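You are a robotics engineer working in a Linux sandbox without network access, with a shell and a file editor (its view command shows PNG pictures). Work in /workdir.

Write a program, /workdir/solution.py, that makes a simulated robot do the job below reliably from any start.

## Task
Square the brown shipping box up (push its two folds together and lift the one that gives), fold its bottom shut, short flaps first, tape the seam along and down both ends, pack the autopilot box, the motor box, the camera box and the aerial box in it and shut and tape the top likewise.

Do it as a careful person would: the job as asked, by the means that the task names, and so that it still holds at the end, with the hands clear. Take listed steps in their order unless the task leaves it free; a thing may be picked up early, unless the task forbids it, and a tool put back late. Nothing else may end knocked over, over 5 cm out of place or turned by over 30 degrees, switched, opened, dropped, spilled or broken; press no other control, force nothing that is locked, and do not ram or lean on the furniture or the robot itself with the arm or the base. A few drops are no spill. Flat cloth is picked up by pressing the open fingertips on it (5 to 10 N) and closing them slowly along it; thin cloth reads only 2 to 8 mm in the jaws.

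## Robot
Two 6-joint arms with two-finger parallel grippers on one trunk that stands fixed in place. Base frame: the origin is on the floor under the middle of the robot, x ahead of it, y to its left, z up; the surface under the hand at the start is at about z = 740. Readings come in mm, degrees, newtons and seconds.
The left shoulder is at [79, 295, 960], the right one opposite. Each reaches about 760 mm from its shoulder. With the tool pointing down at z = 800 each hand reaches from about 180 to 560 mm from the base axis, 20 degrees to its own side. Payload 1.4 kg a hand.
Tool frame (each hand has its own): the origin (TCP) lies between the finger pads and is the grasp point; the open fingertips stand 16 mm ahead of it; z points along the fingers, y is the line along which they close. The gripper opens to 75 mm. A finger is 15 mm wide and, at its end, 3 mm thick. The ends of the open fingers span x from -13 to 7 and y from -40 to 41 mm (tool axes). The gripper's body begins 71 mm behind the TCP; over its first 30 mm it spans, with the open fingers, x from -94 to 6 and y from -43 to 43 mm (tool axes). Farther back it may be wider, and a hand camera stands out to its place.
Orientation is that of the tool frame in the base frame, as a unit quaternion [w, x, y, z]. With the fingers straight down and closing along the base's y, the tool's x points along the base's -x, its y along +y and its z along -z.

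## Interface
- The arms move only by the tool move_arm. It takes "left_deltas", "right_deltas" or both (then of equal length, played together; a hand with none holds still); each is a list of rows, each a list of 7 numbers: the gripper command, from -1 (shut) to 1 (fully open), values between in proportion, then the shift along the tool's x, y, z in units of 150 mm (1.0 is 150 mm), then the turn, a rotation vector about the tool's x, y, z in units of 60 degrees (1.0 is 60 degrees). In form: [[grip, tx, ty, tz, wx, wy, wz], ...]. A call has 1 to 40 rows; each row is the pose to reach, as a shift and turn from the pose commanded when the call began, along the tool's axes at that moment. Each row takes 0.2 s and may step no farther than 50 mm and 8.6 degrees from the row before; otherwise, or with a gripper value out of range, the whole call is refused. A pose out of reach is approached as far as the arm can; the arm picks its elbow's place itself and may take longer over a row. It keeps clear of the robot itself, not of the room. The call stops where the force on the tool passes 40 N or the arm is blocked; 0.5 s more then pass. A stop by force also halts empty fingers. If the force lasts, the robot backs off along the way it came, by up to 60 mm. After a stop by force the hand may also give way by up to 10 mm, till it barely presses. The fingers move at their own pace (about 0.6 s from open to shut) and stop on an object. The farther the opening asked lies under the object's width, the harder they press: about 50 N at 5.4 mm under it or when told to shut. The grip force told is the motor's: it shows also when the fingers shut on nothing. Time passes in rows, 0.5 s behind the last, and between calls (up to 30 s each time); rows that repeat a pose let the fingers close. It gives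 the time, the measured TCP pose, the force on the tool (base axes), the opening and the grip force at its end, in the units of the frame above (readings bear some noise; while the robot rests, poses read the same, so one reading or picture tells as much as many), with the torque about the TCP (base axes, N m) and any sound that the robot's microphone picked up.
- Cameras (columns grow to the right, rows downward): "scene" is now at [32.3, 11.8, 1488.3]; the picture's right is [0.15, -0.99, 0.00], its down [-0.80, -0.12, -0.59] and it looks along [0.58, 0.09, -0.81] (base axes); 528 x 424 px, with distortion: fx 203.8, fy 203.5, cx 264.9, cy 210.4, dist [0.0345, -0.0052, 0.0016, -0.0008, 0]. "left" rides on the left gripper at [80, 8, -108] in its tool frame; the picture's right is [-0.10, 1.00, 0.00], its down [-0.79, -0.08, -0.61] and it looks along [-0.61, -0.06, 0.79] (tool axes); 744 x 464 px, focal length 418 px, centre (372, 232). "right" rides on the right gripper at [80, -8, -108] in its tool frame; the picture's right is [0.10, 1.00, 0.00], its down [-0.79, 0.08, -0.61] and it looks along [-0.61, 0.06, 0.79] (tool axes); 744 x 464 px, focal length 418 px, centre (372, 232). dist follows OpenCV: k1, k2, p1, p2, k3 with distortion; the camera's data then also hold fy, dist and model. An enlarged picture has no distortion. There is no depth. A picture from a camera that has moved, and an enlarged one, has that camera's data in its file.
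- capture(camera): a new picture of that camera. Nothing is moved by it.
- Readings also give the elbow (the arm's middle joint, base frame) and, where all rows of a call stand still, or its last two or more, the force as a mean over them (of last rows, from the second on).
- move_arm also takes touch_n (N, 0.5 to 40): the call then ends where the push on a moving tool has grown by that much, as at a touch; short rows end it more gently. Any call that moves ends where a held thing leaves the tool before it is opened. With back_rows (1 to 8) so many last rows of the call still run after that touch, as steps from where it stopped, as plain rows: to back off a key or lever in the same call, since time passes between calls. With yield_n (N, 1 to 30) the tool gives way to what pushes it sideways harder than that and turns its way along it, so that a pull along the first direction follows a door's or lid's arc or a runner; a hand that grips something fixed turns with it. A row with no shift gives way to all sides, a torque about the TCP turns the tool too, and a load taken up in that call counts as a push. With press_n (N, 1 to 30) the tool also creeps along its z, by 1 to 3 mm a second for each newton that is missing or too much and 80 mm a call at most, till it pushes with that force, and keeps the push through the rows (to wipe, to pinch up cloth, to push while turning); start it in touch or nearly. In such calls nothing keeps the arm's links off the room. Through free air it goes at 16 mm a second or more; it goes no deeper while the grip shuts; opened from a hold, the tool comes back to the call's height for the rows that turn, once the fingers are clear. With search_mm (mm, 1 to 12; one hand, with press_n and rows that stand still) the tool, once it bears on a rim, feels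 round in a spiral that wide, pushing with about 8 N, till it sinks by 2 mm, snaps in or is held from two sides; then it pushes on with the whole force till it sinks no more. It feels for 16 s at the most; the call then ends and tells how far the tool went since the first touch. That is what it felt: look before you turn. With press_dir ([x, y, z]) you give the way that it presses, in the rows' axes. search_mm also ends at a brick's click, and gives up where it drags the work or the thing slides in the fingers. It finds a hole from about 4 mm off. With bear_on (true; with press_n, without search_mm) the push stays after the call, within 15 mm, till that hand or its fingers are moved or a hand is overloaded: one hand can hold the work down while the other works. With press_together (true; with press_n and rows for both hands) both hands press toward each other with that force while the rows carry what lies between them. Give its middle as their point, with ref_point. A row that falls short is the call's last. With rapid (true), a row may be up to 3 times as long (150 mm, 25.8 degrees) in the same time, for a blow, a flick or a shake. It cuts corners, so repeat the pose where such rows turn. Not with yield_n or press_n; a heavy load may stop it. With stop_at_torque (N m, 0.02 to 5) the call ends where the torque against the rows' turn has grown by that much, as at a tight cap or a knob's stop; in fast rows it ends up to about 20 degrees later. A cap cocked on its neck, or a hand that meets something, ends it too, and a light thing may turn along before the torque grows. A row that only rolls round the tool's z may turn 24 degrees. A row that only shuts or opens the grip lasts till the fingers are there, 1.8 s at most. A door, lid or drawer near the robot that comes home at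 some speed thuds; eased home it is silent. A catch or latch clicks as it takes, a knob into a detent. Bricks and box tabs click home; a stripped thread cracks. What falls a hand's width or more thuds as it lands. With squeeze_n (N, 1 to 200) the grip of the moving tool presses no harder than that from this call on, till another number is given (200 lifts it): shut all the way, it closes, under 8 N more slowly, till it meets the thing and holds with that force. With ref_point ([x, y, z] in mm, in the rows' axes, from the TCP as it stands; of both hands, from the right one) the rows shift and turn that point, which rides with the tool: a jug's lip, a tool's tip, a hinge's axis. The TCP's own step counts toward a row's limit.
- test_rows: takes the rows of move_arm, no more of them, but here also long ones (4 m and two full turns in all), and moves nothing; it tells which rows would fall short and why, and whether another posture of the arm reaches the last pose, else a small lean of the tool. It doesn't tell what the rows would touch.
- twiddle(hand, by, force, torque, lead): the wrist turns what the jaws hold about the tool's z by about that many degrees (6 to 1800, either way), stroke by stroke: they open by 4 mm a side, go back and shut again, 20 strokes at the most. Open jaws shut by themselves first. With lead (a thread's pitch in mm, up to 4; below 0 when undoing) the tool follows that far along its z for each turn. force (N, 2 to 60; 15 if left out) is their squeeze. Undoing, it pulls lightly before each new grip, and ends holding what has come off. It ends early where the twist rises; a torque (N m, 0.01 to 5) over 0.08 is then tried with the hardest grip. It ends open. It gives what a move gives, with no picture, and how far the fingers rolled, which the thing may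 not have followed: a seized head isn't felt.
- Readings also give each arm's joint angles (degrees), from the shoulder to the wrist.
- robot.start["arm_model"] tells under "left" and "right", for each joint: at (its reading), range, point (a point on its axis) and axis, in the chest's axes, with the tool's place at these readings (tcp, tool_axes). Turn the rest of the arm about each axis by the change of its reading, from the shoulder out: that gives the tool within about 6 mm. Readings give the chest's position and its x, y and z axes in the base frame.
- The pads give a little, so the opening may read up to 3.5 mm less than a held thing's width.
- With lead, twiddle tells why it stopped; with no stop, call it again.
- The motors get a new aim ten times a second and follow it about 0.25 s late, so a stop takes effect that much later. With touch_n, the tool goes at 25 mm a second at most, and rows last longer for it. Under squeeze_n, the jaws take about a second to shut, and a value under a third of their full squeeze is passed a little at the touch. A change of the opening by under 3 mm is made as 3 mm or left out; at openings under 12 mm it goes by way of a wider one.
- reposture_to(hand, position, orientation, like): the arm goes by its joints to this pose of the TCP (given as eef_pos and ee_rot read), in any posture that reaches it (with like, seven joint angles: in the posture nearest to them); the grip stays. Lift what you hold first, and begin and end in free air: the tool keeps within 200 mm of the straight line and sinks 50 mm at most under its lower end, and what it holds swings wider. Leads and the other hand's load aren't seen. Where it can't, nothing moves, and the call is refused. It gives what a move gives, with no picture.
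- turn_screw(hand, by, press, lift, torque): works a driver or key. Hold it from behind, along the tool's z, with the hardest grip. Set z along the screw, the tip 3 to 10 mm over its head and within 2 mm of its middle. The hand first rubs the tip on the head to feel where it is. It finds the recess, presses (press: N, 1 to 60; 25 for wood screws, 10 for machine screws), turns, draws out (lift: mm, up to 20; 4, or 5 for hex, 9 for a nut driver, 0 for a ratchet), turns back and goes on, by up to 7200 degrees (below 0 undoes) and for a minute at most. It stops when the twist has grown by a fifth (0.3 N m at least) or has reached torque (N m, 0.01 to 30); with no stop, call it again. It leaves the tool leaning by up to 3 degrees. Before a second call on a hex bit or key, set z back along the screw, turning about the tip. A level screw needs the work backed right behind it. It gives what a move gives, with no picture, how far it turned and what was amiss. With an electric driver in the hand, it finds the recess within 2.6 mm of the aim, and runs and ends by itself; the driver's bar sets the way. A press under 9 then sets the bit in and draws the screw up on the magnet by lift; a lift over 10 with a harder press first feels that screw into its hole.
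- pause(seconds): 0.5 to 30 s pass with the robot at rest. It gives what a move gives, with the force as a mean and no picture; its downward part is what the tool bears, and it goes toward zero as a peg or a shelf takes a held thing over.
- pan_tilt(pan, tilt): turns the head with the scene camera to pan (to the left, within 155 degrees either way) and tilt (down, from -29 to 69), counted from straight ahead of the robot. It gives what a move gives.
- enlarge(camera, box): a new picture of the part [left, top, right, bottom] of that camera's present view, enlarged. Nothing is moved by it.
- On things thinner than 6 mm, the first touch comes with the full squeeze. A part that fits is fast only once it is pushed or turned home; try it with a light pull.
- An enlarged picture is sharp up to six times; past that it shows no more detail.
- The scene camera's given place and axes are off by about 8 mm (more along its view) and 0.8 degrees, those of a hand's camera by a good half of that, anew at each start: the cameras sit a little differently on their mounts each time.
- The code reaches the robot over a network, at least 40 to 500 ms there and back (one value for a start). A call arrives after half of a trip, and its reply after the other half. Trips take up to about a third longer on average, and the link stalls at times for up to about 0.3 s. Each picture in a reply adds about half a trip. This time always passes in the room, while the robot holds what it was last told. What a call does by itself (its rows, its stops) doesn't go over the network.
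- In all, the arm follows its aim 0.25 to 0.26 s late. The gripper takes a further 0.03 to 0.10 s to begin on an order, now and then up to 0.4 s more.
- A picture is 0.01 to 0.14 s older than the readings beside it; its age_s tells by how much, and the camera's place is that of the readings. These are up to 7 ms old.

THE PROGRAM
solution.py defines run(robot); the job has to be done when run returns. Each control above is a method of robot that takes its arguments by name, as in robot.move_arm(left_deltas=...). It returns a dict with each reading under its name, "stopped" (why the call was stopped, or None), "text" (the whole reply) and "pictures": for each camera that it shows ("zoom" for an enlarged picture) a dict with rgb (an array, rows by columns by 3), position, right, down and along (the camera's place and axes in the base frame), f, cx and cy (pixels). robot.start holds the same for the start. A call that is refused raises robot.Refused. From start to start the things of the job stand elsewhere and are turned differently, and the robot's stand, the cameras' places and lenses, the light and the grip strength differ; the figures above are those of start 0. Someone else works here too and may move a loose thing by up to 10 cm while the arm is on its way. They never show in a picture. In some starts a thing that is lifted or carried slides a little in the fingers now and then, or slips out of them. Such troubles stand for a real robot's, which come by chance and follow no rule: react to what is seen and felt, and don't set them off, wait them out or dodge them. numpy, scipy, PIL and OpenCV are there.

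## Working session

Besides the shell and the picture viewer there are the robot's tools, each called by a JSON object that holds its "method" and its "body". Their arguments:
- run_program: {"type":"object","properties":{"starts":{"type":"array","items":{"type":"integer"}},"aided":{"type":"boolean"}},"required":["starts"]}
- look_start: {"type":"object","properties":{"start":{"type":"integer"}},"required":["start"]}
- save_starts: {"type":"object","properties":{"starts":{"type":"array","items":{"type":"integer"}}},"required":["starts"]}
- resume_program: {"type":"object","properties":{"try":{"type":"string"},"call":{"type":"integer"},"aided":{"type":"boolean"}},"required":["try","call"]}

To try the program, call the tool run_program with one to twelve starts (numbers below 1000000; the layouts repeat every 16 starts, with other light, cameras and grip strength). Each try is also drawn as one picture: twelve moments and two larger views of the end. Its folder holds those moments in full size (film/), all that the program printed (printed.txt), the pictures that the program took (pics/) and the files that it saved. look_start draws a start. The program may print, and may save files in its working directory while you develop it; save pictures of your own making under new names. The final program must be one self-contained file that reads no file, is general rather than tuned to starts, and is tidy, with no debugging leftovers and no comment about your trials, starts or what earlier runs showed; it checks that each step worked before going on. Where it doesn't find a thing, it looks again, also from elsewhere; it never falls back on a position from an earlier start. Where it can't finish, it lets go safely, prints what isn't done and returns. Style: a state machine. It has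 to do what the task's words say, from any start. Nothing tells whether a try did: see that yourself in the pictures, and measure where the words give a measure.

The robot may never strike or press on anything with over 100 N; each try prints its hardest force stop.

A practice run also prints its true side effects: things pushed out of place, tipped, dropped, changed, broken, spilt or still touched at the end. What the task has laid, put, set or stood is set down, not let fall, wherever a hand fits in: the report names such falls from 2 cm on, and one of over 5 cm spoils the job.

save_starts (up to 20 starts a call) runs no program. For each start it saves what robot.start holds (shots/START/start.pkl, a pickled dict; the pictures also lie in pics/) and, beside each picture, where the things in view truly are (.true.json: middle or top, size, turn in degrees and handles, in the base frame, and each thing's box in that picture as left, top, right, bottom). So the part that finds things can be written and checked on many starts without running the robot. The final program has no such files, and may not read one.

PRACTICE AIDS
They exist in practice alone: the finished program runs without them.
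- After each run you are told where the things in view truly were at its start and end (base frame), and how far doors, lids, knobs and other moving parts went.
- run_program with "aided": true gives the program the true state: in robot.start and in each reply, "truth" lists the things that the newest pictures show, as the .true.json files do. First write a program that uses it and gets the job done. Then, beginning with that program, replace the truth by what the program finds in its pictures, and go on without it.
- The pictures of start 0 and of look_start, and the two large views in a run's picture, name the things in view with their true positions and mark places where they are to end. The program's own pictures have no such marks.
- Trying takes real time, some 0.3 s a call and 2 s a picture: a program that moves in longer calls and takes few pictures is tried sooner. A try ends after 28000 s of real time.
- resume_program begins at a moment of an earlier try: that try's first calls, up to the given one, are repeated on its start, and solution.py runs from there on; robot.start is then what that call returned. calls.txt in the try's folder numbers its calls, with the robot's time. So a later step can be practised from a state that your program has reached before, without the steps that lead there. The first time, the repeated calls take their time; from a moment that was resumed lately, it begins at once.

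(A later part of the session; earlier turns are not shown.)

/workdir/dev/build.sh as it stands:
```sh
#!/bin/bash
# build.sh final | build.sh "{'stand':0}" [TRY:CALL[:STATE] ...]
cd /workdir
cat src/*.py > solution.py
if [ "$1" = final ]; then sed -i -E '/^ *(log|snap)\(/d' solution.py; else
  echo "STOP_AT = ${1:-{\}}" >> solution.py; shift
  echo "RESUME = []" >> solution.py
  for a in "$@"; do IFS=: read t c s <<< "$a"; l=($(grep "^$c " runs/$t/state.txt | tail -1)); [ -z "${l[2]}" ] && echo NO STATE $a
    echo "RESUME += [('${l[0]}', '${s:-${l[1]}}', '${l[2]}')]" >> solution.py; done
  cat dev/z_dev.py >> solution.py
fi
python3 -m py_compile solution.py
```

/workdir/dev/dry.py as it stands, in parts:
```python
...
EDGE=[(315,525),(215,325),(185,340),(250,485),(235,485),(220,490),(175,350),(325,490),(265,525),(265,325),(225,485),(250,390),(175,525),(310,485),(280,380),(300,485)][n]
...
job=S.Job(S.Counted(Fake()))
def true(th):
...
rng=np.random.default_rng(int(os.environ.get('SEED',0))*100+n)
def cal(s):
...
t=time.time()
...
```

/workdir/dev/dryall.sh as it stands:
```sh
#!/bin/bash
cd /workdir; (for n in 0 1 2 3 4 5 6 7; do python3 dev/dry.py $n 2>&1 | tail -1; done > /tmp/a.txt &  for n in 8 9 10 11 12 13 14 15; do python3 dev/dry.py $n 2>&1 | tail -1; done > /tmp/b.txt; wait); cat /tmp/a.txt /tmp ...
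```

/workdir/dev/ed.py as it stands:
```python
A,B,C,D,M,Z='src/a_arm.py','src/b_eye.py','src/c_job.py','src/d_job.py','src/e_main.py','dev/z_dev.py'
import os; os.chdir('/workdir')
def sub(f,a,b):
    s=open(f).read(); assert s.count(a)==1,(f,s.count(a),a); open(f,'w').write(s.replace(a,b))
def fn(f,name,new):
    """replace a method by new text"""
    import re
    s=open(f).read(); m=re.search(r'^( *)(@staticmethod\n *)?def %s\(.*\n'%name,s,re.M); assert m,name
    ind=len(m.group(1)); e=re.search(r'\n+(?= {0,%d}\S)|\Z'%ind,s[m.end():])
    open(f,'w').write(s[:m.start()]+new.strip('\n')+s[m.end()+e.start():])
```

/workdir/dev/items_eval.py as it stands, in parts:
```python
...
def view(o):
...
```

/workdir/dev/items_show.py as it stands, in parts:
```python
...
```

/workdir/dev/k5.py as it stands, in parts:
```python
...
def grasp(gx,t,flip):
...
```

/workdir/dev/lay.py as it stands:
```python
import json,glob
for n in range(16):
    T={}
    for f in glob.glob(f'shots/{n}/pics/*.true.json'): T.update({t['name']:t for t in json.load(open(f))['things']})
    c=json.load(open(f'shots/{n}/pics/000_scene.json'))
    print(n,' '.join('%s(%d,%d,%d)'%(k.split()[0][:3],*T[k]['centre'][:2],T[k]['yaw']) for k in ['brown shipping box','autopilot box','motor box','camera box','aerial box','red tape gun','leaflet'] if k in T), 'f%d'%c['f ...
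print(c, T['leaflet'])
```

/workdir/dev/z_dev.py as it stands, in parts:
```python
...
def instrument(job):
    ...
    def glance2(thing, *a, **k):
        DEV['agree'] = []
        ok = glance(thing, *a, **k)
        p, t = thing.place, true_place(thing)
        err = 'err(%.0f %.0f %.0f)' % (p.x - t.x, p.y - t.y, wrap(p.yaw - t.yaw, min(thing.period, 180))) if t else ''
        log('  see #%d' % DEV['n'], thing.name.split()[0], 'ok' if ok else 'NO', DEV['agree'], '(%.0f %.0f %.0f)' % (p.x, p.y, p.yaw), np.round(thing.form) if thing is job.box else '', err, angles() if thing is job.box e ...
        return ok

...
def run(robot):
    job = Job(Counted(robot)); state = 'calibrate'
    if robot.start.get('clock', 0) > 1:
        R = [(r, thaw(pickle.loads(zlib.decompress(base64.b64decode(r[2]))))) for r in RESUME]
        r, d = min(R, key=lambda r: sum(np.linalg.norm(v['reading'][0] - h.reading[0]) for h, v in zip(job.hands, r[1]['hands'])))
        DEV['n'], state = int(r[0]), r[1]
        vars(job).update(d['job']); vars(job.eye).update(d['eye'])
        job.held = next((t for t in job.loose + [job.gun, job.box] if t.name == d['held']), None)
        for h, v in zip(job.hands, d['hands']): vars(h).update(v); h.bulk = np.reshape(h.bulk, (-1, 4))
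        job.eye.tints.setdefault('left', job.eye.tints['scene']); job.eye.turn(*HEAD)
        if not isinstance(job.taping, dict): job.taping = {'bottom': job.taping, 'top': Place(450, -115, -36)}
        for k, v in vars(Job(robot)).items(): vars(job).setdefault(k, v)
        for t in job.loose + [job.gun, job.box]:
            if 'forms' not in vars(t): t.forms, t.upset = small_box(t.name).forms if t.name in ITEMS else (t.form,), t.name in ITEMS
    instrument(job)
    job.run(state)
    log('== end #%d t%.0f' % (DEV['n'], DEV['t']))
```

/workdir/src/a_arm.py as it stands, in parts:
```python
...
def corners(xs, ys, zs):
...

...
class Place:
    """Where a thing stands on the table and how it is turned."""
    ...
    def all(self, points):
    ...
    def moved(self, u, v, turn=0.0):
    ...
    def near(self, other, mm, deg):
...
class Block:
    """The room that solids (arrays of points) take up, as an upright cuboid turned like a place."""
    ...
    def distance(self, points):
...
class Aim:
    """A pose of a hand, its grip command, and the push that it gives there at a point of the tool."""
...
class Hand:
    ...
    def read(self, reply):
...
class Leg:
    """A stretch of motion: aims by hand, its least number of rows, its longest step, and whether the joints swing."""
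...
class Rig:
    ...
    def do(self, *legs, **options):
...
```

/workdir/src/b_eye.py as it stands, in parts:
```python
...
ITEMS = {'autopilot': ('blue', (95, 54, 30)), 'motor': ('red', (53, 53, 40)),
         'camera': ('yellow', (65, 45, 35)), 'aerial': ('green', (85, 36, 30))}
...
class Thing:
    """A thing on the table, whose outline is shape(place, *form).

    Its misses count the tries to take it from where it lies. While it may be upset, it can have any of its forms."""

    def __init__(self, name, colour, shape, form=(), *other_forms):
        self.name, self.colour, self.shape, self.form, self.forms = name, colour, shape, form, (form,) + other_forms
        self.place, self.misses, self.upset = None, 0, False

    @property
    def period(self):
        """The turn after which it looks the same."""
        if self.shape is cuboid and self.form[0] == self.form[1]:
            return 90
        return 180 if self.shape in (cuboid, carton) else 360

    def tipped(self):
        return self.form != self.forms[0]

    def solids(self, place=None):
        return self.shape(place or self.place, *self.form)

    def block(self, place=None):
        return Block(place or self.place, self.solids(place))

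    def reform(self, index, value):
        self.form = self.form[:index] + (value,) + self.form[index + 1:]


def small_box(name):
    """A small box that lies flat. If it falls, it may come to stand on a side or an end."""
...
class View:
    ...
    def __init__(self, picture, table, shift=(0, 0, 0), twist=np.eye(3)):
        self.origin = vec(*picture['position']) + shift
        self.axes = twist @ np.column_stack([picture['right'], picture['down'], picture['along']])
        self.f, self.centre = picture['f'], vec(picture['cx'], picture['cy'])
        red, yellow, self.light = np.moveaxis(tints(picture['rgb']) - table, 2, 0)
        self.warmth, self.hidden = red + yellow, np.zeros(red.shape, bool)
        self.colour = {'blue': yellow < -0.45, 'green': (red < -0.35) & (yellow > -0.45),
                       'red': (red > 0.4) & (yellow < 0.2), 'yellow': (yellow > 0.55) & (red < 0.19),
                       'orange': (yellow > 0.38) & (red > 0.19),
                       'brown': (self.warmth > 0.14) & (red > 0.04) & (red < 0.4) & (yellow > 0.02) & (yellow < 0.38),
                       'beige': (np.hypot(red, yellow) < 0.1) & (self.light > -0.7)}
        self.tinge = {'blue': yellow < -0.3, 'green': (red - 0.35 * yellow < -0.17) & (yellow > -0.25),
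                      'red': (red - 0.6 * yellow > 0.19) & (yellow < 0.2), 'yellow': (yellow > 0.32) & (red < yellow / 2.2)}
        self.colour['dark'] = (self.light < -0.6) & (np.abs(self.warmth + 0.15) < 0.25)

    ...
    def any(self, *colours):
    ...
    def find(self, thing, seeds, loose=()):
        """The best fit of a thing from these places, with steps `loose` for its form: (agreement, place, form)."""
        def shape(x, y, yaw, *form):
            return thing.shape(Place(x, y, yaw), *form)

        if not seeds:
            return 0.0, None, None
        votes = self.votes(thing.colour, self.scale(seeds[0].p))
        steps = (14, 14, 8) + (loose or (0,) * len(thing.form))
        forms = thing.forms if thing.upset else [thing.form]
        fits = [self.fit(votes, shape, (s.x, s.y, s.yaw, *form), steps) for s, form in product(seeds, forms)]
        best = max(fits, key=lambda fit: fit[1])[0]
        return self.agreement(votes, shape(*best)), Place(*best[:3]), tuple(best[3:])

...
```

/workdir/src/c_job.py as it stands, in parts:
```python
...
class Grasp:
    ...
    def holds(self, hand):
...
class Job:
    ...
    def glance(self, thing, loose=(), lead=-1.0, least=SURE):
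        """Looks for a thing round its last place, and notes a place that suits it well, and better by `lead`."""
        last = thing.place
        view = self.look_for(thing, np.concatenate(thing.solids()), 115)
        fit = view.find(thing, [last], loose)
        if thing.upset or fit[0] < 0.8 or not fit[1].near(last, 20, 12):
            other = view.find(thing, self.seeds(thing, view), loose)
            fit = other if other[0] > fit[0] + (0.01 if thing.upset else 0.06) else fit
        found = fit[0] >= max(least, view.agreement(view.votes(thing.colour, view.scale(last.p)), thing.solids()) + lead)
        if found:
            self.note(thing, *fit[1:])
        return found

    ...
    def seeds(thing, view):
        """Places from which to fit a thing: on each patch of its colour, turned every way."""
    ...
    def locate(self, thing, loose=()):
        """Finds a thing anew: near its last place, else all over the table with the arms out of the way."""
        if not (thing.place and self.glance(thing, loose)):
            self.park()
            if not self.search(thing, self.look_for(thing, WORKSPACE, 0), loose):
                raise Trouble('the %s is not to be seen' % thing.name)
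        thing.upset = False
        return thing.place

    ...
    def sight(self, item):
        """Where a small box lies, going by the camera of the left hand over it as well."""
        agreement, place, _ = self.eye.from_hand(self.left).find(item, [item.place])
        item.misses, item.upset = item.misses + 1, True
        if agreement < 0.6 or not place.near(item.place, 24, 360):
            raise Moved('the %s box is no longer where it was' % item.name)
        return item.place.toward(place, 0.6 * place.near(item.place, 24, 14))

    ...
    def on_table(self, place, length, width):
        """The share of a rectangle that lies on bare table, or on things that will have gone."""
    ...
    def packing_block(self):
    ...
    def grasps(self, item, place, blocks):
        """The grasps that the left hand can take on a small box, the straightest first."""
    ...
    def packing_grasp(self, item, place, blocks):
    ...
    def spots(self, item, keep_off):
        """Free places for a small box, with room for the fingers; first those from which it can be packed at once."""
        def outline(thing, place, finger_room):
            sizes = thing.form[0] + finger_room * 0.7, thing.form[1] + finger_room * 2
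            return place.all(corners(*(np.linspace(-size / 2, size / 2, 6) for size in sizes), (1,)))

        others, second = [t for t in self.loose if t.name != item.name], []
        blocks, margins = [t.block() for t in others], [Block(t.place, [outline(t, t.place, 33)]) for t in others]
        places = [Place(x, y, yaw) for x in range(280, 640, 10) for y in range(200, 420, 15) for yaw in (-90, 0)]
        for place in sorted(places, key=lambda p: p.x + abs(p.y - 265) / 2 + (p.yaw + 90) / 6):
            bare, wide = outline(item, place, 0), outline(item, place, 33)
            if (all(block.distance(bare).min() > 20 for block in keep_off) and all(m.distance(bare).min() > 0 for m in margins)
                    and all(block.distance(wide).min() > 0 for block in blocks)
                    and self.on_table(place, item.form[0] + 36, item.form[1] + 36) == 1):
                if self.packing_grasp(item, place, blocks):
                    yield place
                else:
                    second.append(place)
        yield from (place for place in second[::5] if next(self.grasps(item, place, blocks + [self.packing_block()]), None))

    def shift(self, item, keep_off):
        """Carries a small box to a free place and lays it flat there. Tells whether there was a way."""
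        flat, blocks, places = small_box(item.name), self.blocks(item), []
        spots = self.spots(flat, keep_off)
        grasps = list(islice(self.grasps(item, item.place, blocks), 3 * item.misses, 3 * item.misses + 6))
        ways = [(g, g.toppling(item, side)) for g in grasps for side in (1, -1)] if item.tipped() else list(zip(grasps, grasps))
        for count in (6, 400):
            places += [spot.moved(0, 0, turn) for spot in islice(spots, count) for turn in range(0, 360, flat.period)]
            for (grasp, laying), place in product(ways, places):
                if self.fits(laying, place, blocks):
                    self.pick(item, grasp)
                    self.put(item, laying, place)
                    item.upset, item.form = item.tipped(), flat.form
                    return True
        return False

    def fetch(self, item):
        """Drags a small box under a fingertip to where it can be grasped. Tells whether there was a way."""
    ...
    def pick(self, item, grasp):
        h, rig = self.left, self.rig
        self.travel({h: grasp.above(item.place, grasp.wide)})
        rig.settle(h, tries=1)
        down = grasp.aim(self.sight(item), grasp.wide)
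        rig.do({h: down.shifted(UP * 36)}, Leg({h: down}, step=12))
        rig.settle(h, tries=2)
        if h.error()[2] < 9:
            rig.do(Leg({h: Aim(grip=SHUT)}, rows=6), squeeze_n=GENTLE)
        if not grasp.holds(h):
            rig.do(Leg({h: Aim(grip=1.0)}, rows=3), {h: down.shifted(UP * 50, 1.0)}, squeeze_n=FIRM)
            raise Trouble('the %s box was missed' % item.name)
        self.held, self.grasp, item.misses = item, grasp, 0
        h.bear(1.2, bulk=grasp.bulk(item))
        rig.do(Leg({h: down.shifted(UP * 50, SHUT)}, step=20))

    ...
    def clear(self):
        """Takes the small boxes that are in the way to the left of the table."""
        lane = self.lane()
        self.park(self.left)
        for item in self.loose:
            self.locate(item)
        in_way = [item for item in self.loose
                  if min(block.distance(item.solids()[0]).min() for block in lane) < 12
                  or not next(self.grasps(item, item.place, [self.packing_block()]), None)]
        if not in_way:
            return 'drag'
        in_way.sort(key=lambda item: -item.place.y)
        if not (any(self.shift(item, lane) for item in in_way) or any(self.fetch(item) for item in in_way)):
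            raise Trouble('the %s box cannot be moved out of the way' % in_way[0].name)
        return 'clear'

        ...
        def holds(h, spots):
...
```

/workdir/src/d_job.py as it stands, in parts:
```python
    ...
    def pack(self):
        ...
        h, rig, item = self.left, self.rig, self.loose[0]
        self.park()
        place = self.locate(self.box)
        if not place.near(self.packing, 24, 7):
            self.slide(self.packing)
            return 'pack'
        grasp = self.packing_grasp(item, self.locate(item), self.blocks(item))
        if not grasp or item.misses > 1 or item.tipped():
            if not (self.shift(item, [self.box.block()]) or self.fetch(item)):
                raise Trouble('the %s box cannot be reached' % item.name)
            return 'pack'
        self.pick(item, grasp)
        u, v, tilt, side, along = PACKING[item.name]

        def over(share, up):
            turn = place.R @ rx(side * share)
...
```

View /workdir/mont.png

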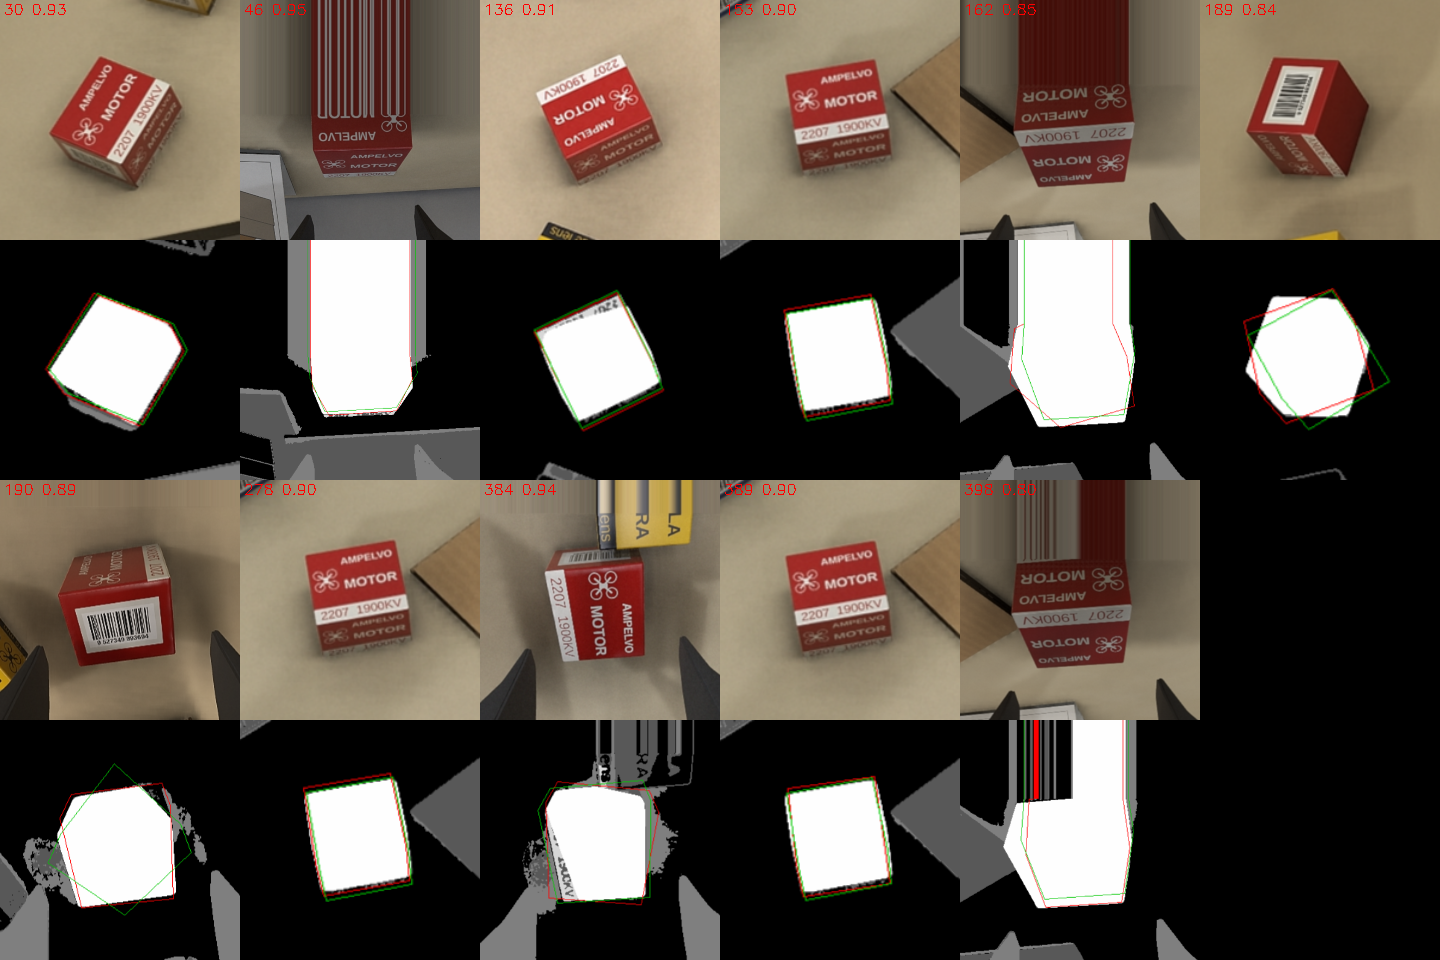

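```bash
cd /workdir && python3 - <<'E'
exec(open('/workdir/dev/ed.py').read())
sub(B,"(red - 0.6 * yellow > 0.19)","(red - 0.6 * yellow > 0.23)")
sub(B,"While it may be upset, it can have any of its forms.","Its doubt holds the forms that it may have since it was touched.")
sub(B,"self.place, self.misses, self.upset = None, 0, False","self.place, self.misses, self.doubt = None, 0, ()")
sub(B,'''        forms = thing.forms if thing.upset else [thing.form]
        fits = [self.fit(votes, shape, (s.x, s.y, s.yaw, *form), steps) for s, form in product(seeds, forms)]
        best = max(fits, key=lambda fit: fit[1])[0]
''','''        fits = [self.fit(votes, shape, (s.x, s.y, s.yaw, *form), steps) for s, form in product(seeds, thing.doubt or [thing.form])]
        best = max(fits, key=lambda fit: fit[1] * (1.11 if tuple(fit[0][3:]) == thing.forms[0] and thing.doubt else 1))[0]
''')
sub(C,'''        fit = view.find(thing, [last], loose)
        if thing.upset or fit[0] < 0.8 or not fit[1].near(last, 20, 12):
            other = view.find(thing, self.seeds(thing, view), loose)
            fit = other if other[0] > fit[0] + (0.01 if thing.upset else 0.06) else fit
''','''        fit = view.find(thing, [last] + self.seeds(thing, view) if thing.doubt else [last], loose)
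        if not thing.doubt and (fit[0] < 0.8 or not fit[1].near(last, 20, 12)):
            other = view.find(thing, self.seeds(thing, view), loose)
            fit = other if other[0] > fit[0] + 0.06 else fit
''')
sub(C,"        thing.upset = False\n","        thing.doubt = ()\n")
sub(C,"item.misses, item.upset = item.misses + 1, True","item.misses, item.doubt = item.misses + 1, item.forms")
sub(C,"item.upset, item.form = item.tipped(), flat.form","item.doubt, item.form = item.forms * item.tipped(), flat.form")
sub(C,'''        if not grasp.holds(h):
            rig.do(Leg({h: Aim(grip=1.0)}''','''        if not grasp.holds(h):
            item.doubt = tuple(form for form in item.forms if -5 < h.width - form[1] < 3) or item.forms
            rig.do(Leg({h: Aim(grip=1.0)}''')
sub(C,'''        for place in sorted(places, key=lambda p: p.x + abs(p.y - 265) / 2 + (p.yaw + 90) / 6):
''','''        for place in sorted(places, key=awkwardness):
''')
sub(C,'''        others, second = [t''','''        def awkwardness(place):
            inland = self.on_table(place, item.form[0] + 110, item.form[1] + 110)
            return place.x + abs(place.y - 265) / 2 + (place.yaw + 90) / 6 - 250 * inland

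        others, second = [t''')
sub(Z,"t.forms, t.upset = small_box(t.name).forms if t.name in ITEMS else (t.form,), t.name in ITEMS","t.forms = small_box(t.name).forms if t.name in ITEMS else (t.form,); t.doubt = t.forms if t.name in ITEMS else ()")
sub(Z,"np.round(thing.form) if thing is job.box else ''","np.round(thing.form) if thing is job.box or thing.tipped() else ''")
E
python3 dev/items_eval.py 2>/dev/null | head -8; dev/build.sh "{}"; Z=1 dev/dryall.sh | cut -c1-150 | tr '\n' ';'; dev/build.sh "{'!':8}"
```

```text
S autopilot n78 agree 0.96/0.93 err 2.6/5.5/10 yaw 0.5/2 tipped-flat agree -0.16/-0.02 score 0.84/0.99 worst [407, 414, 233]
S motor     n53 agree 0.93/0.87 err 3.0/5.0/8 yaw 4.0/43 tipped-flat agree -0.01/0.10 score 0.98/1.13 worst [408, 189, 416]
S camera    n59 agree 0.99/0.95 err 2.5/4.9/8 yaw 1.6/4 tipped-flat agree -0.05/0.01 score 0.95/1.02 worst [409, 227, 325]
S aerial    n53 agree 0.96/0.00 err 2.2/5.0/85 yaw 1.9/19 tipped-flat agree -0.32/0.00 score nan/nan worst [420, 412, 418]
H autopilot n67 agree 0.95/0.84 err 4.0/9.9/17 yaw 2.0/3 worst [215, 394, 413]
H motor     n40 agree 0.93/0.72 err 4.4/8.3/14 yaw 6.3/40 worst [46, 162, 287]
H camera    n42 agree 0.98/0.92 err 3.7/7.8/9 yaw 2.0/8 worst [121, 355, 125]
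H aerial    n35 agree 0.97/0.91 err 4.7/8.4/10 yaw 1.8/3 worst [419, 199, 308]
0 cpu10 t833 c4 d2 p7 finish ;1 cpu12 t861 c5 d3 p6 finish ;2 cpu10 t820 c5 d2 p5 finish ;3 cpu11 t821 c4 d2 p6 finish ;4 cpu10 t768 c3 d2 p5 finish ;5 cpu11 t799 c3 d2 p6 finish ;6 cpu11 t826 c5 d2 p5 finish ;7 cpu11 t821 c4 d2 p6 finish ;8 cpu9 t774 c2 d2 p6 finish ;9 cpu11 t845 c5 d2 p6 finish ;10 cpu10 t805 c4 d3 p5 finish ;11 cpu11 t845 c5 d2 p6 finish ;12 cpu10 t747 c2 d2 p5 finish ;13 cpu13 t831 c4 d2 p7 finish ;14 cpu8 t261 c16 d0 p0 let_go ;15 cpu12 t814 c4 d2 p6 finish ;
```

```bash
cd /workdir && dev/build.sh "{}"; cat dev/dryall.sh; Z=1 python3 dev/dry.py 14 x 2>&1 | cut -c1-170 | head -40; sed -n 1,200p dev/dry.py | grep -n "def \|job\.[a-z_]*=" | cut -c1-140
```

```text
#!/bin/bash
cd /workdir; (for n in 0 1 2 3 4 5 6 7; do python3 dev/dry.py $n 2>&1 | tail -1; done > /tmp/a.txt &  for n in 8 9 10 11 12 13 14 15; do python3 dev/dry.py $n 2>&1 | tail -1; done > /tmp/b.txt; wait); cat /tmp/a.txt /tmp/b.txt | cut -c1-200

14 cpu7 t261 c16 d0 p0 let_go 
13:    def __init__(s):
15:    def move_arm(s,**k):
24:    def thick(s):
32:    def pause(s,seconds): s.r['clock']+=seconds; return dict(s.r)
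33:    def __getattr__(s,n): return lambda **k: dict(s.r)
36:def true(th):
43:    def sample(s,im,grid): return (grid[...,0]>EDGE[0])&(grid[...,1]<EDGE[1])&(grid[...,1]>EDGE[1]-1200)&~((grid[...,0]>(565 if n==6 else
44:    def any(s,*a): return np.zeros((5,5),bool)
45:    def hide(s,*a): pass
46:    def patches(s,*a): return []
48:    def blobs(s,*a): return []
49:    def find(s,th,*a):
52:    def cover(s,*a): return np.zeros((5,5),np.uint8)
53:    def fingertip(s,h): return np.zeros(2)
54:def glance(th,loose=(),lead=0):
57:job.sight=lambda th: (S.DEV.update(fit=(1,th.place,(0,0,0,0))), th.place)[1]; job.sight_held=lambda *a: np.zeros(3)
58:def recognise(*o):
61:    pl=job.box.place; job.box=S.Thing('shipping box','brown',*o[0]); job.box.place=S.Place(455,-25,-90) if st=='check_stand' else pl
62:job.recognise=recognise
63:job.glance=glance; job.search=lambda th,*a: glance(th); job.tell_ends=lambda: None
67:def cal(s):
72:job.tape_seen=lambda: 0. if sys._getframe(1).f_code.co_name=='check_over' else 1.
76:def cmd2(h,q,w):
```

```bash
cd /workdir && python3 - <<'E'
exec(open('/workdir/dev/ed.py').read())
sub(C,'''                  or not next(self.grasps(item, item.place, [self.packing_block()]), None)]''','''                  or not (self.packing_grasp(item, item.place, []) or next(self.grasps(item, item.place, [self.packing_block()]), None))]''')
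E
dev/build.sh "{}"; Z=1 python3 dev/dry.py 14 | tail -1; sed -n 72,110p dev/dry.py | cut -c1-200
```

```text
14 cpu7 t261 c16 d0 p0 let_go 
job.tape_seen=lambda: 0. if sys._getframe(1).f_code.co_name=='check_over' else 1.
DEF={}
_cmd=S.Hand.command
NM=['J%d-'%i for i in range(1,7)]+['J%d+'%i for i in range(1,7)]+['stretch','plate']
def cmd2(h,q,w):
    out=_cmd(h,q,w); f=sys._getframe(); names=[]
    while f.f_code.co_name not in S.STATES+['give_up']: names.append(f.f_code.co_name); f=f.f_back
    m=[*q-S.LIMITS[:,0],*S.LIMITS[:,1]-q,S.inverse(h.side,*S.forward(h.side,q)[:2])[1]/5,S.plate_room(h.side,q)]
    if 'withdraw' not in names and 'pick' not in names and 'put' not in names:
        k=(f.f_code.co_name,job.end[0],h.name[0],NM[int(np.argmin(m))]); DEF[k]=min(DEF.get(k,(99,)),(round(min(m)),f.f_lineno))
    F=np.linalg.norm(w[:3]+S.UP*h.weight); k=(f.f_code.co_name,job.end[0],h.name[0]); BEND[k]=max(BEND.get(k,(-99,)),(round(out[2]-2.9*F),round(out[2]),round(F),f.f_lineno))
    return out
BEND={}
S.Hand.command=cmd2
import io,contextlib
t=time.time()
with contextlib.redirect_stdout(io.StringIO()): job.run()
if len(sys.argv)>2: print(*[' '.join(k)+' %d:%d'%v for k,v in DEF.items() if v[0]<9],sep='\n')
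if os.environ.get('B'): print(*[' '.join(k)+' over%d bend%d F%d :%d'%v for k,v in BEND.items() if v[0]>25],sep='\n')
L=open('log.txt').read().splitlines()
st=[l.split()[1] for l in L if l.startswith('==')]; tr=[l for l in L if l.startswith('!!')]
print(n,'cpu%.0f t%.0f'%(time.time()-t,S.DEV['t']),'c%d d%d p%d'%tuple(st.count(k) for k in ('clear','drag','pack')),st[-1],len(tr) or '',*[l[11:150] for l in tr[:1]])
```

```bash
cd /workdir && grep '==\|put:.*w7\|see' log.txt | cut -c1-120 | sed -n 8,44p
```

```text
grep: log.txt: No such file or directory
```

```bash
cd /workdir && head -12 dev/dry.py | grep -n chdir; f=$(ls -t /tmp/*/log.txt | head -1); grep '==\|put:.*w7\|see' $f | cut -c1-120 | sed -n 8,44p
```

```text
3:sys.path.insert(0,'/workdir'); n=int(sys.argv[1]); os.makedirs(f'/tmp/dry{n}',exist_ok=True); os.chdir(f'/tmp/dry{n}')
== clear #18 t44
 see #19 autopilot ok [] (379 40 -156) 
 see #19 motor ok [] (500 53 118) 
 see #19 camera ok [] (338 -90 -161) 
 see #19 aerial ok [] (360 260 -90) 
 .put:1228 #26 t66 L[440 268 806] e[0 0 0] r0 F[0 0 0] w75 !rip 
== clear #26 t66
 see #27 autopilot ok [] (379 40 -156) 
 see #27 motor ok [] (440 260 -90) 
 see #27 camera ok [] (338 -90 -161) 
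 see #27 aerial ok [] (360 260 -90) 
 .put:1228 #34 t86 L[558 275 798] e[0 0 0] r0 F[0 0 0] w75 !rip 
== clear #34 t86
 see #35 autopilot ok [] (550 275 180) 
 see #35 motor ok [] (440 260 -90) 
 see #35 camera ok [] (338 -90 -161) 
 see #35 aerial ok [] (360 260 -90) 
== clear #38 t101
 see #39 autopilot ok [] (550 275 180) 
 see #39 motor ok [] (440 260 -90) 
 see #39 camera ok [] (356 -22 -161) 
 see #39 aerial ok [] (360 260 -90) 
== clear #42 t116
 see #43 autopilot ok [] (550 275 180) 
 see #43 motor ok [] (440 260 -90) 
 see #43 camera ok [] (334 45 -161) 
 see #43 aerial ok [] (360 260 -90) 
== clear #46 t130
 see #47 autopilot ok [] (550 275 180) 
 see #47 motor ok [] (440 260 -90) 
 see #47 camera ok [] (338 114 -161) 
 see #47 aerial ok [] (360 260 -90) 
== clear #50 t142
 see #51 autopilot ok [] (550 275 180) 
 see #51 motor ok [] (440 260 -90) 
 see #51 camera ok [] (352 46 -161) 
 see #51 aerial ok [] (360 260 -90) 
```

```bash
cd /workdir && sed -n 34,71p dev/dry.py | cut -c1-220; python3 dev/lay.py | cut -c1-200
```

```text
HEAR=[True]
job=S.Job(S.Counted(Fake()))
def true(th):
    k={'shipping box':'brown shipping box','tape gun':'red tape gun'}.get(th.name,th.name+' box')
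    if k in X: return S.Place(*X[k])
    if k in T: return S.Place(*T[k]['centre'][:2],T[k]['yaw'])
    return S.Place(*{'brown shipping box':(420,-313 if n==1 else -130,0),'red tape gun':(500,-600 if n in (2,11,14) else -470,0)}[k])
class V:
    light=np.zeros((5,5))
    def sample(s,im,grid): return (grid[...,0]>EDGE[0])&(grid[...,1]<EDGE[1])&(grid[...,1]>EDGE[1]-1200)&~((grid[...,0]>(565 if n==6 else 700))&(grid[...,1]<-20))
    def any(s,*a): return np.zeros((5,5),bool)
    def hide(s,*a): pass
    def patches(s,*a): return []
    hidden=np.zeros((5,5),bool)
    def blobs(s,*a): return []
    def find(s,th,*a):
        if th.shape is S.carton: th.place=S.Place(455,-25,-90)
        return (th.shape is S.carton,)
    def cover(s,*a): return np.zeros((5,5),np.uint8)
    def fingertip(s,h): return np.zeros(2)
def glance(th,loose=(),lead=0):
    th.place=th.place or true(th)
    return True
job.sight=lambda th: (S.DEV.update(fit=(1,th.place,(0,0,0,0))), th.place)[1]; job.sight_held=lambda *a: np.zeros(3)
def recognise(*o):
    job.stand_aside(); st=sys._getframe(1).f_code.co_name
    if st=='check_square': return
    pl=job.box.place; job.box=S.Thing('shipping box','brown',*o[0]); job.box.place=S.Place(455,-25,-90) if st=='check_stand' else pl
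job.recognise=recognise
job.glance=glance; job.search=lambda th,*a: glance(th); job.tell_ends=lambda: None
job.eye.look=lambda *a: V(); job.eye.turn=lambda *a: None
S.instrument(job); S.snap=lambda *a: None
rng=np.random.default_rng(int(os.environ.get('SEED',0))*100+n)
def cal(s):
    for h in job.hands:
        z=rng.normal(size=6)*(.6,.6,.6,3,2.3,1.8)*float(os.environ.get('Z',0)); a=S.vec(400,300*h.side,800)
        h.adjust(z,a-S.forward(h.side,S.inverse(h.side,a,S.DOWN)[0]+z)[0])
job.eye.calibrate=cal
0 bro(480,-45,-90) aut(521,154,-159) mot(712,251,121) cam(673,111,44) aer(602,276,-121) f203 [32, 12, 1488]
1 aut(307,15,-75) mot(243,-93,-96) cam(407,35,126) aer(556,53,-120) red(420,-653,-20) f272 [18, -30, 1479]
2 bro(433,-257,-90) aut(479,141,-3) mot(324,155,19) cam(385,-77,33) aer(539,46,-146) f266 [21, -14, 1478]
3 bro(433,-64,-90) aut(334,151,113) mot(576,230,79) cam(478,144,5) aer(615,132,-86) f196 [24, -4, 1479]
4 bro(406,-73,-60) aut(319,166,80) mot(428,309,86) cam(341,288,-178) aer(480,168,-115) f259 [22, 10, 1477]
5 bro(365,-161,-78) aut(351,182,-93) mot(647,125,15) cam(528,95,-65) aer(477,302,-38) f262 [35, -10, 1491]
6 bro(279,-163,-76) aut(461,-108,83) mot(404,94,108) cam(302,110,57) aer(573,82,-11) red(417,-525,-4) lea(699,-212,-78) f204 [16, -22, 1475]
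7 bro(517,-102,-82) aut(574,237,15) mot(379,159,-34) cam(491,109,153) aer(611,132,28) f225 [27, 10, 1482]
8 bro(432,-5,-74) aut(319,204,-103) mot(700,182,86) cam(434,303,-150) aer(536,270,127) f236 [28, 9, 1484]
9 bro(439,-217,-60) aut(618,56,27) mot(471,-26,-90) cam(331,7,-120) aer(367,169,8) red(575,-629,-2) lea(759,-245,-84) f218 [25, -29, 1485]
10 aut(303,138,-158) mot(379,233,-9) cam(422,124,-176) aer(539,126,7) red(414,-470,-10) f198 [25, 8, 1480]
11 bro(420,-237,-101) aut(427,19,-172) mot(641,4,-121) cam(499,112,165) aer(611,157,-99) f251 [37, -18, 1496]
12 bro(460,26,-81) aut(297,362,94) mot(429,304,-36) cam(603,285,-61) aer(256,121,-14) f198 [21, 24, 1480]
13 bro(546,-91,-114) aut(555,270,-180) mot(742,173,-57) cam(522,129,-35) aer(414,181,-175) f248 [29, -4, 1484]
14 bro(536,-253,-109) aut(379,40,-156) mot(500,53,118) cam(338,-90,-161) aer(565,204,-149) f247 [25, -3, 1479]
15 bro(523,-105,-96) aut(482,142,-44) mot(442,344,-57) cam(638,44,52) aer(656,183,163) f271 [31, 14, 1488]Traceback (most recent call last):
  File "/workdir/dev/lay.py", line 7, in <module>
    print(c, T['leaflet'])
             ~^^^^^^^^^^^
KeyError: 'leaflet'
```

```bash
cd /workdir && grep -n "EDGE=" dev/dry.py | cut -c1-400; python3 - <<'E'
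exec(open('/workdir/dev/ed.py').read())
sub(C,'''        def awkwardness(place):
            inland = self.on_table(place, item.form[0] + 110, item.form[1] + 110)
            return place.x + abs(place.y - 265) / 2 + (place.yaw + 90) / 6 - 250 * inland
''','''        def awkwardness(place):
            inland = roomy and self.on_table(place, item.form[0] + 110, item.form[1] + 110)
            return place.x + abs(place.y - 265) / 2 + (place.yaw + 90) / 6 - 250 * inland
''')
sub(C,'''        others, second = [t''','''        roomy = self.on_table(Place(470, 370, 0), 220, 100) > 0.95
        others, second = [t''')
sub(C,"for x in range(280, 640, 10)","for x in range(280, 680, 10)")
s=open('dev/dry.py').read()
s=s.replace("    th.place=th.place or true(th)\n","""    if not th.place:
        th.place=true(th)
        if os.environ.get('SEED'): th.place=th.place.moved(*rng.normal(size=3)*(5,5,3))
""")
s=s.replace("def cal(s):","if os.environ.get('SEED'): EDGE=EDGE+rng.normal(size=len(EDGE))*8\ndef cal(s):")
open('dev/dry.py','w').write(s)
E
dev/build.sh "{}"; for s in 1 2 3; do SEED=$s Z=1 dev/dryall.sh | sed 's/cpu[0-9]* t[0-9]* //; s/ finish//' | tr '\n' ';'; echo; done
```

```text
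6:EDGE=[(315,525),(215,325),(185,340),(250,485),(235,485),(220,490),(175,350),(325,490),(265,525),(265,325),(225,485),(250,390),(175,525),(310,485),(280,380),(300,485)][n]
0 c4 d2 p6 ;1 c5 d3 p16 let_go ;2 c5 d2 p5 ;3 c5 d2 p6 ;4 c3 d2 p6 ;5 c3 d2 p6 ;6 c5 d2 p5 ;7 c4 d2 p6 ;8 c2 d2 p6 ;9 c5 d2 p6 ;10 c4 d3 p5 ;11 c5 d2 p6 ;12 c2 d2 p5 ;13 c3 d2 p7 ;14 c4 d2 p6 ;15 c4 d2 p6 ;
0 c4 d2 p6 ;1 c5 d3 p5 ;2 c5 d2 p5 ;3 c4 d2 p5 ;4 c3 d2 p5 ;5 c3 d2 p6 ;6 c5 d2 p5 ;7 c4 d2 p6 ;8 c2 d2 p6 ;9 c5 d2 p16 let_go ;10 c4 d3 p5 ;11 c6 d2 p5 ;12 c2 d2 p5 ;13 c4 d2 p7 ;14 c4 d2 p6 ;15 c4 d2 p6 ;
0 c4 d2 p7 ;1 c5 d3 p5 ;2 c5 d2 p5 ;3 c4 d2 p5 ;4 c3 d2 p6 ;5 c3 d2 p6 ;6 c5 d2 p5 ;7 c4 d2 p6 ;8 c2 d2 p6 ;9 c5 d2 p16 let_go ;10 c4 d3 p5 ;11 c5 d2 p5 ;12 c2 d2 p5 ;13 c4 d2 p7 ;14 c4 d2 p6 ;15 c4 d2 p6 ;
```

```bash
cd /workdir && for a in "1 1" "2 9" "3 9"; do set -- $a; SEED=$1 Z=1 python3 dev/dry.py $2 >/dev/null; awk '/== drag/{d=1} !d&&/see.*(auto|motor|camera|aerial)/{s[$3]=$0} END{for(k in s)print s[k]}' /tmp/dry$2/log.txt; awk '/== pack/{d=1} d' /tmp/dry$2/log.txt | grep 'see.*\(auto\|motor\|camera\|aerial\)' | head -8 | tr '\n' ';' | sed 's/ see #[0-9]*//g; s/ok \[\]//g'; echo; done
```

```text
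 see #43 camera ok [] (360 245 -90) 
 see #43 autopilot ok [] (450 230 -90) 
 see #43 motor ok [] (540 260 0) 
 see #43 aerial ok [] (280 245 -90) 
 autopilot  (450 230 -90) ; autopilot  (450 230 -90) ; autopilot  (450 230 -90) ; autopilot  (450 230 -90) ; autopilot  (450 230 -90) ; autopilot  (450 230 -90) ; autopilot  (450 230 -90) ; autopilot  (450 230 -90) ;
 see #43 camera ok [] (390 260 -90) 
 see #43 autopilot ok [] (670 245 0) 
 see #43 motor ok [] (480 260 -90) 
 see #43 aerial ok [] (310 245 -90) 
 autopilot  (670 245 0) ; autopilot  (670 245 0) ; autopilot  (670 245 0) ; autopilot  (670 245 0) ; autopilot  (670 245 0) ; autopilot  (670 245 0) ; autopilot  (670 245 0) ; autopilot  (670 245 0) ;
 see #43 camera ok [] (380 260 -90) 
 see #43 autopilot ok [] (580 260 90) 
 see #43 motor ok [] (470 260 -90) 
 see #43 aerial ok [] (300 260 -90) 
 autopilot  (580 260 90) ; autopilot  (580 260 90) ; autopilot  (580 260 90) ; autopilot  (580 260 90) ; autopilot  (580 260 90) ; autopilot  (580 260 90) ; autopilot  (580 260 90) ; autopilot  (580 260 90) ;
```

```bash
cd /workdir && python3 - <<'E'
exec(open('/workdir/dev/ed.py').read())
fn(C,'spots','''
    def spots(self, item, keep_off, others):
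        """Free places for a small box, with room for the fingers; first those from which it can be packed at once."""
        def awkwardness(place):
            inland = roomy and self.on_table(place, item.form[0] + 110, item.form[1] + 110)
            return place.x + abs(place.y - 265) / 2 + (place.yaw + 90) / 6 - 250 * inland

        roomy, second = self.on_table(Place(470, 370, 0), 220, 100) > 0.95, []
        blocks, margins = [t.block() for t in others], [Block(t.place, [t.footprint(t.place, 33)]) for t in others]
        places = [Place(x, y, yaw) for x in range(280, 680, 10) for y in range(140, 420, 15) for yaw in (-90, 0)]
        for place in sorted(places, key=awkwardness):
            bare, wide = item.footprint(place, 0), item.footprint(place, 33)
            if (all(block.distance(bare).min() > 20 for block in keep_off) and all(m.distance(bare).min() > 0 for m in margins)
                    and all(block.distance(wide).min() > 0 for block in blocks)
                    and self.on_table(place, item.form[0] + 36, item.form[1] + 36) == 1):
                if self.packing_grasp(item, place, blocks):
                    yield place
                else:
                    second.append(place)
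        yield from (place for place in second[::5] if next(self.grasps(item, place, blocks + [self.packing_block()]), None))

    def make_room(self, item):
        """Shifts another small box if that leaves one a place to be packed from. Tells whether it did."""
        flat, keep_off, others = small_box(item.name), [self.box.block()], [t for t in self.loose if t is not item]
        free, best = (next(self.spots(flat, keep_off, things), None) for things in (others, []))
        if not best or free and self.packing_grasp(flat, free, self.blocks(item)):
            return False
        room = Block(best, [flat.footprint(best, 33)])
        return any(self.shift(t, keep_off + [room]) for t in others if room.distance(t.footprint(self.locate(t), 20)).min() == 0)
''')
sub(C,"spots = self.spots(flat, keep_off)","spots = self.spots(flat, keep_off, [t for t in self.loose if t is not item])")
sub(B,'''    def reform(self''','''    def footprint(self, place, finger_room):
        """Points all over the ground that a small box takes up, with room for the fingers."""
        sizes = self.form[0] + finger_room * 0.7, self.form[1] + finger_room * 2
        return place.all(corners(*(np.linspace(-size / 2, size / 2, 6) for size in sizes), (1,)))

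    def reform(self''')
sub(D,"if not (self.shift(item, [self.box.block()]) or self.fetch(item)):","if not (self.make_room(item) or self.shift(item, [self.box.block()]) or self.fetch(item)):")
E
dev/build.sh "{}"; for s in 1 2 3 4; do SEED=$s Z=1 dev/dryall.sh | sed 's/cpu[0-9]* t[0-9]* //; s/ finish//' | tr '\n' ';'; echo; done
```

```text
0 c4 d2 p6 ;1 c5 d3 p6 ;2 c5 d2 p5 ;3 c5 d2 p6 ;4 c3 d2 p6 ;5 c3 d2 p6 ;6 c5 d2 p5 ;7 c4 d2 p6 ;8 c2 d2 p6 ;9 c5 d2 p6 ;10 c4 d3 p5 ;11 c5 d2 p6 ;12 c2 d2 p5 ;13 c3 d2 p7 ;14 c4 d2 p6 ;15 c4 d2 p6 ;
0 c4 d2 p6 ;1 c5 d3 p5 ;2 c5 d2 p5 ;3 c4 d2 p5 ;4 c3 d2 p5 ;5 c3 d2 p6 ;6 c5 d2 p5 ;7 c4 d2 p6 ;8 c2 d2 p6 ;9 c5 d2 p6 ;10 c4 d3 p5 ;11 c6 d2 p5 ;12 c2 d2 p5 ;13 c4 d2 p7 ;14 c4 d2 p6 ;15 c4 d2 p6 ;
0 c4 d2 p7 ;1 c5 d3 p5 ;2 c5 d2 p5 ;3 c4 d2 p5 ;4 c3 d2 p6 ;5 c3 d2 p6 ;6 c5 d2 p5 ;7 c4 d2 p6 ;8 c2 d2 p6 ;9 c5 d2 p6 ;10 c4 d3 p5 ;11 c5 d2 p5 ;12 c2 d2 p5 ;13 c4 d2 p7 ;14 c4 d2 p6 ;15 c4 d2 p6 ;
0 c4 d2 p7 ;1 c5 d3 p5 ;2 c5 d2 p5 ;3 c4 d2 p5 ;4 c3 d2 p5 ;5 c3 d2 p6 ;6 c5 d2 p5 ;7 c4 d2 p6 ;8 c2 d2 p6 ;9 c5 d2 p6 ;10 c4 d3 p6 ;11 c5 d2 p5 ;12 c2 d2 p6 ;13 c4 d2 p7 ;14 c4 d2 p6 ;15 c4 d2 p6 ;
```

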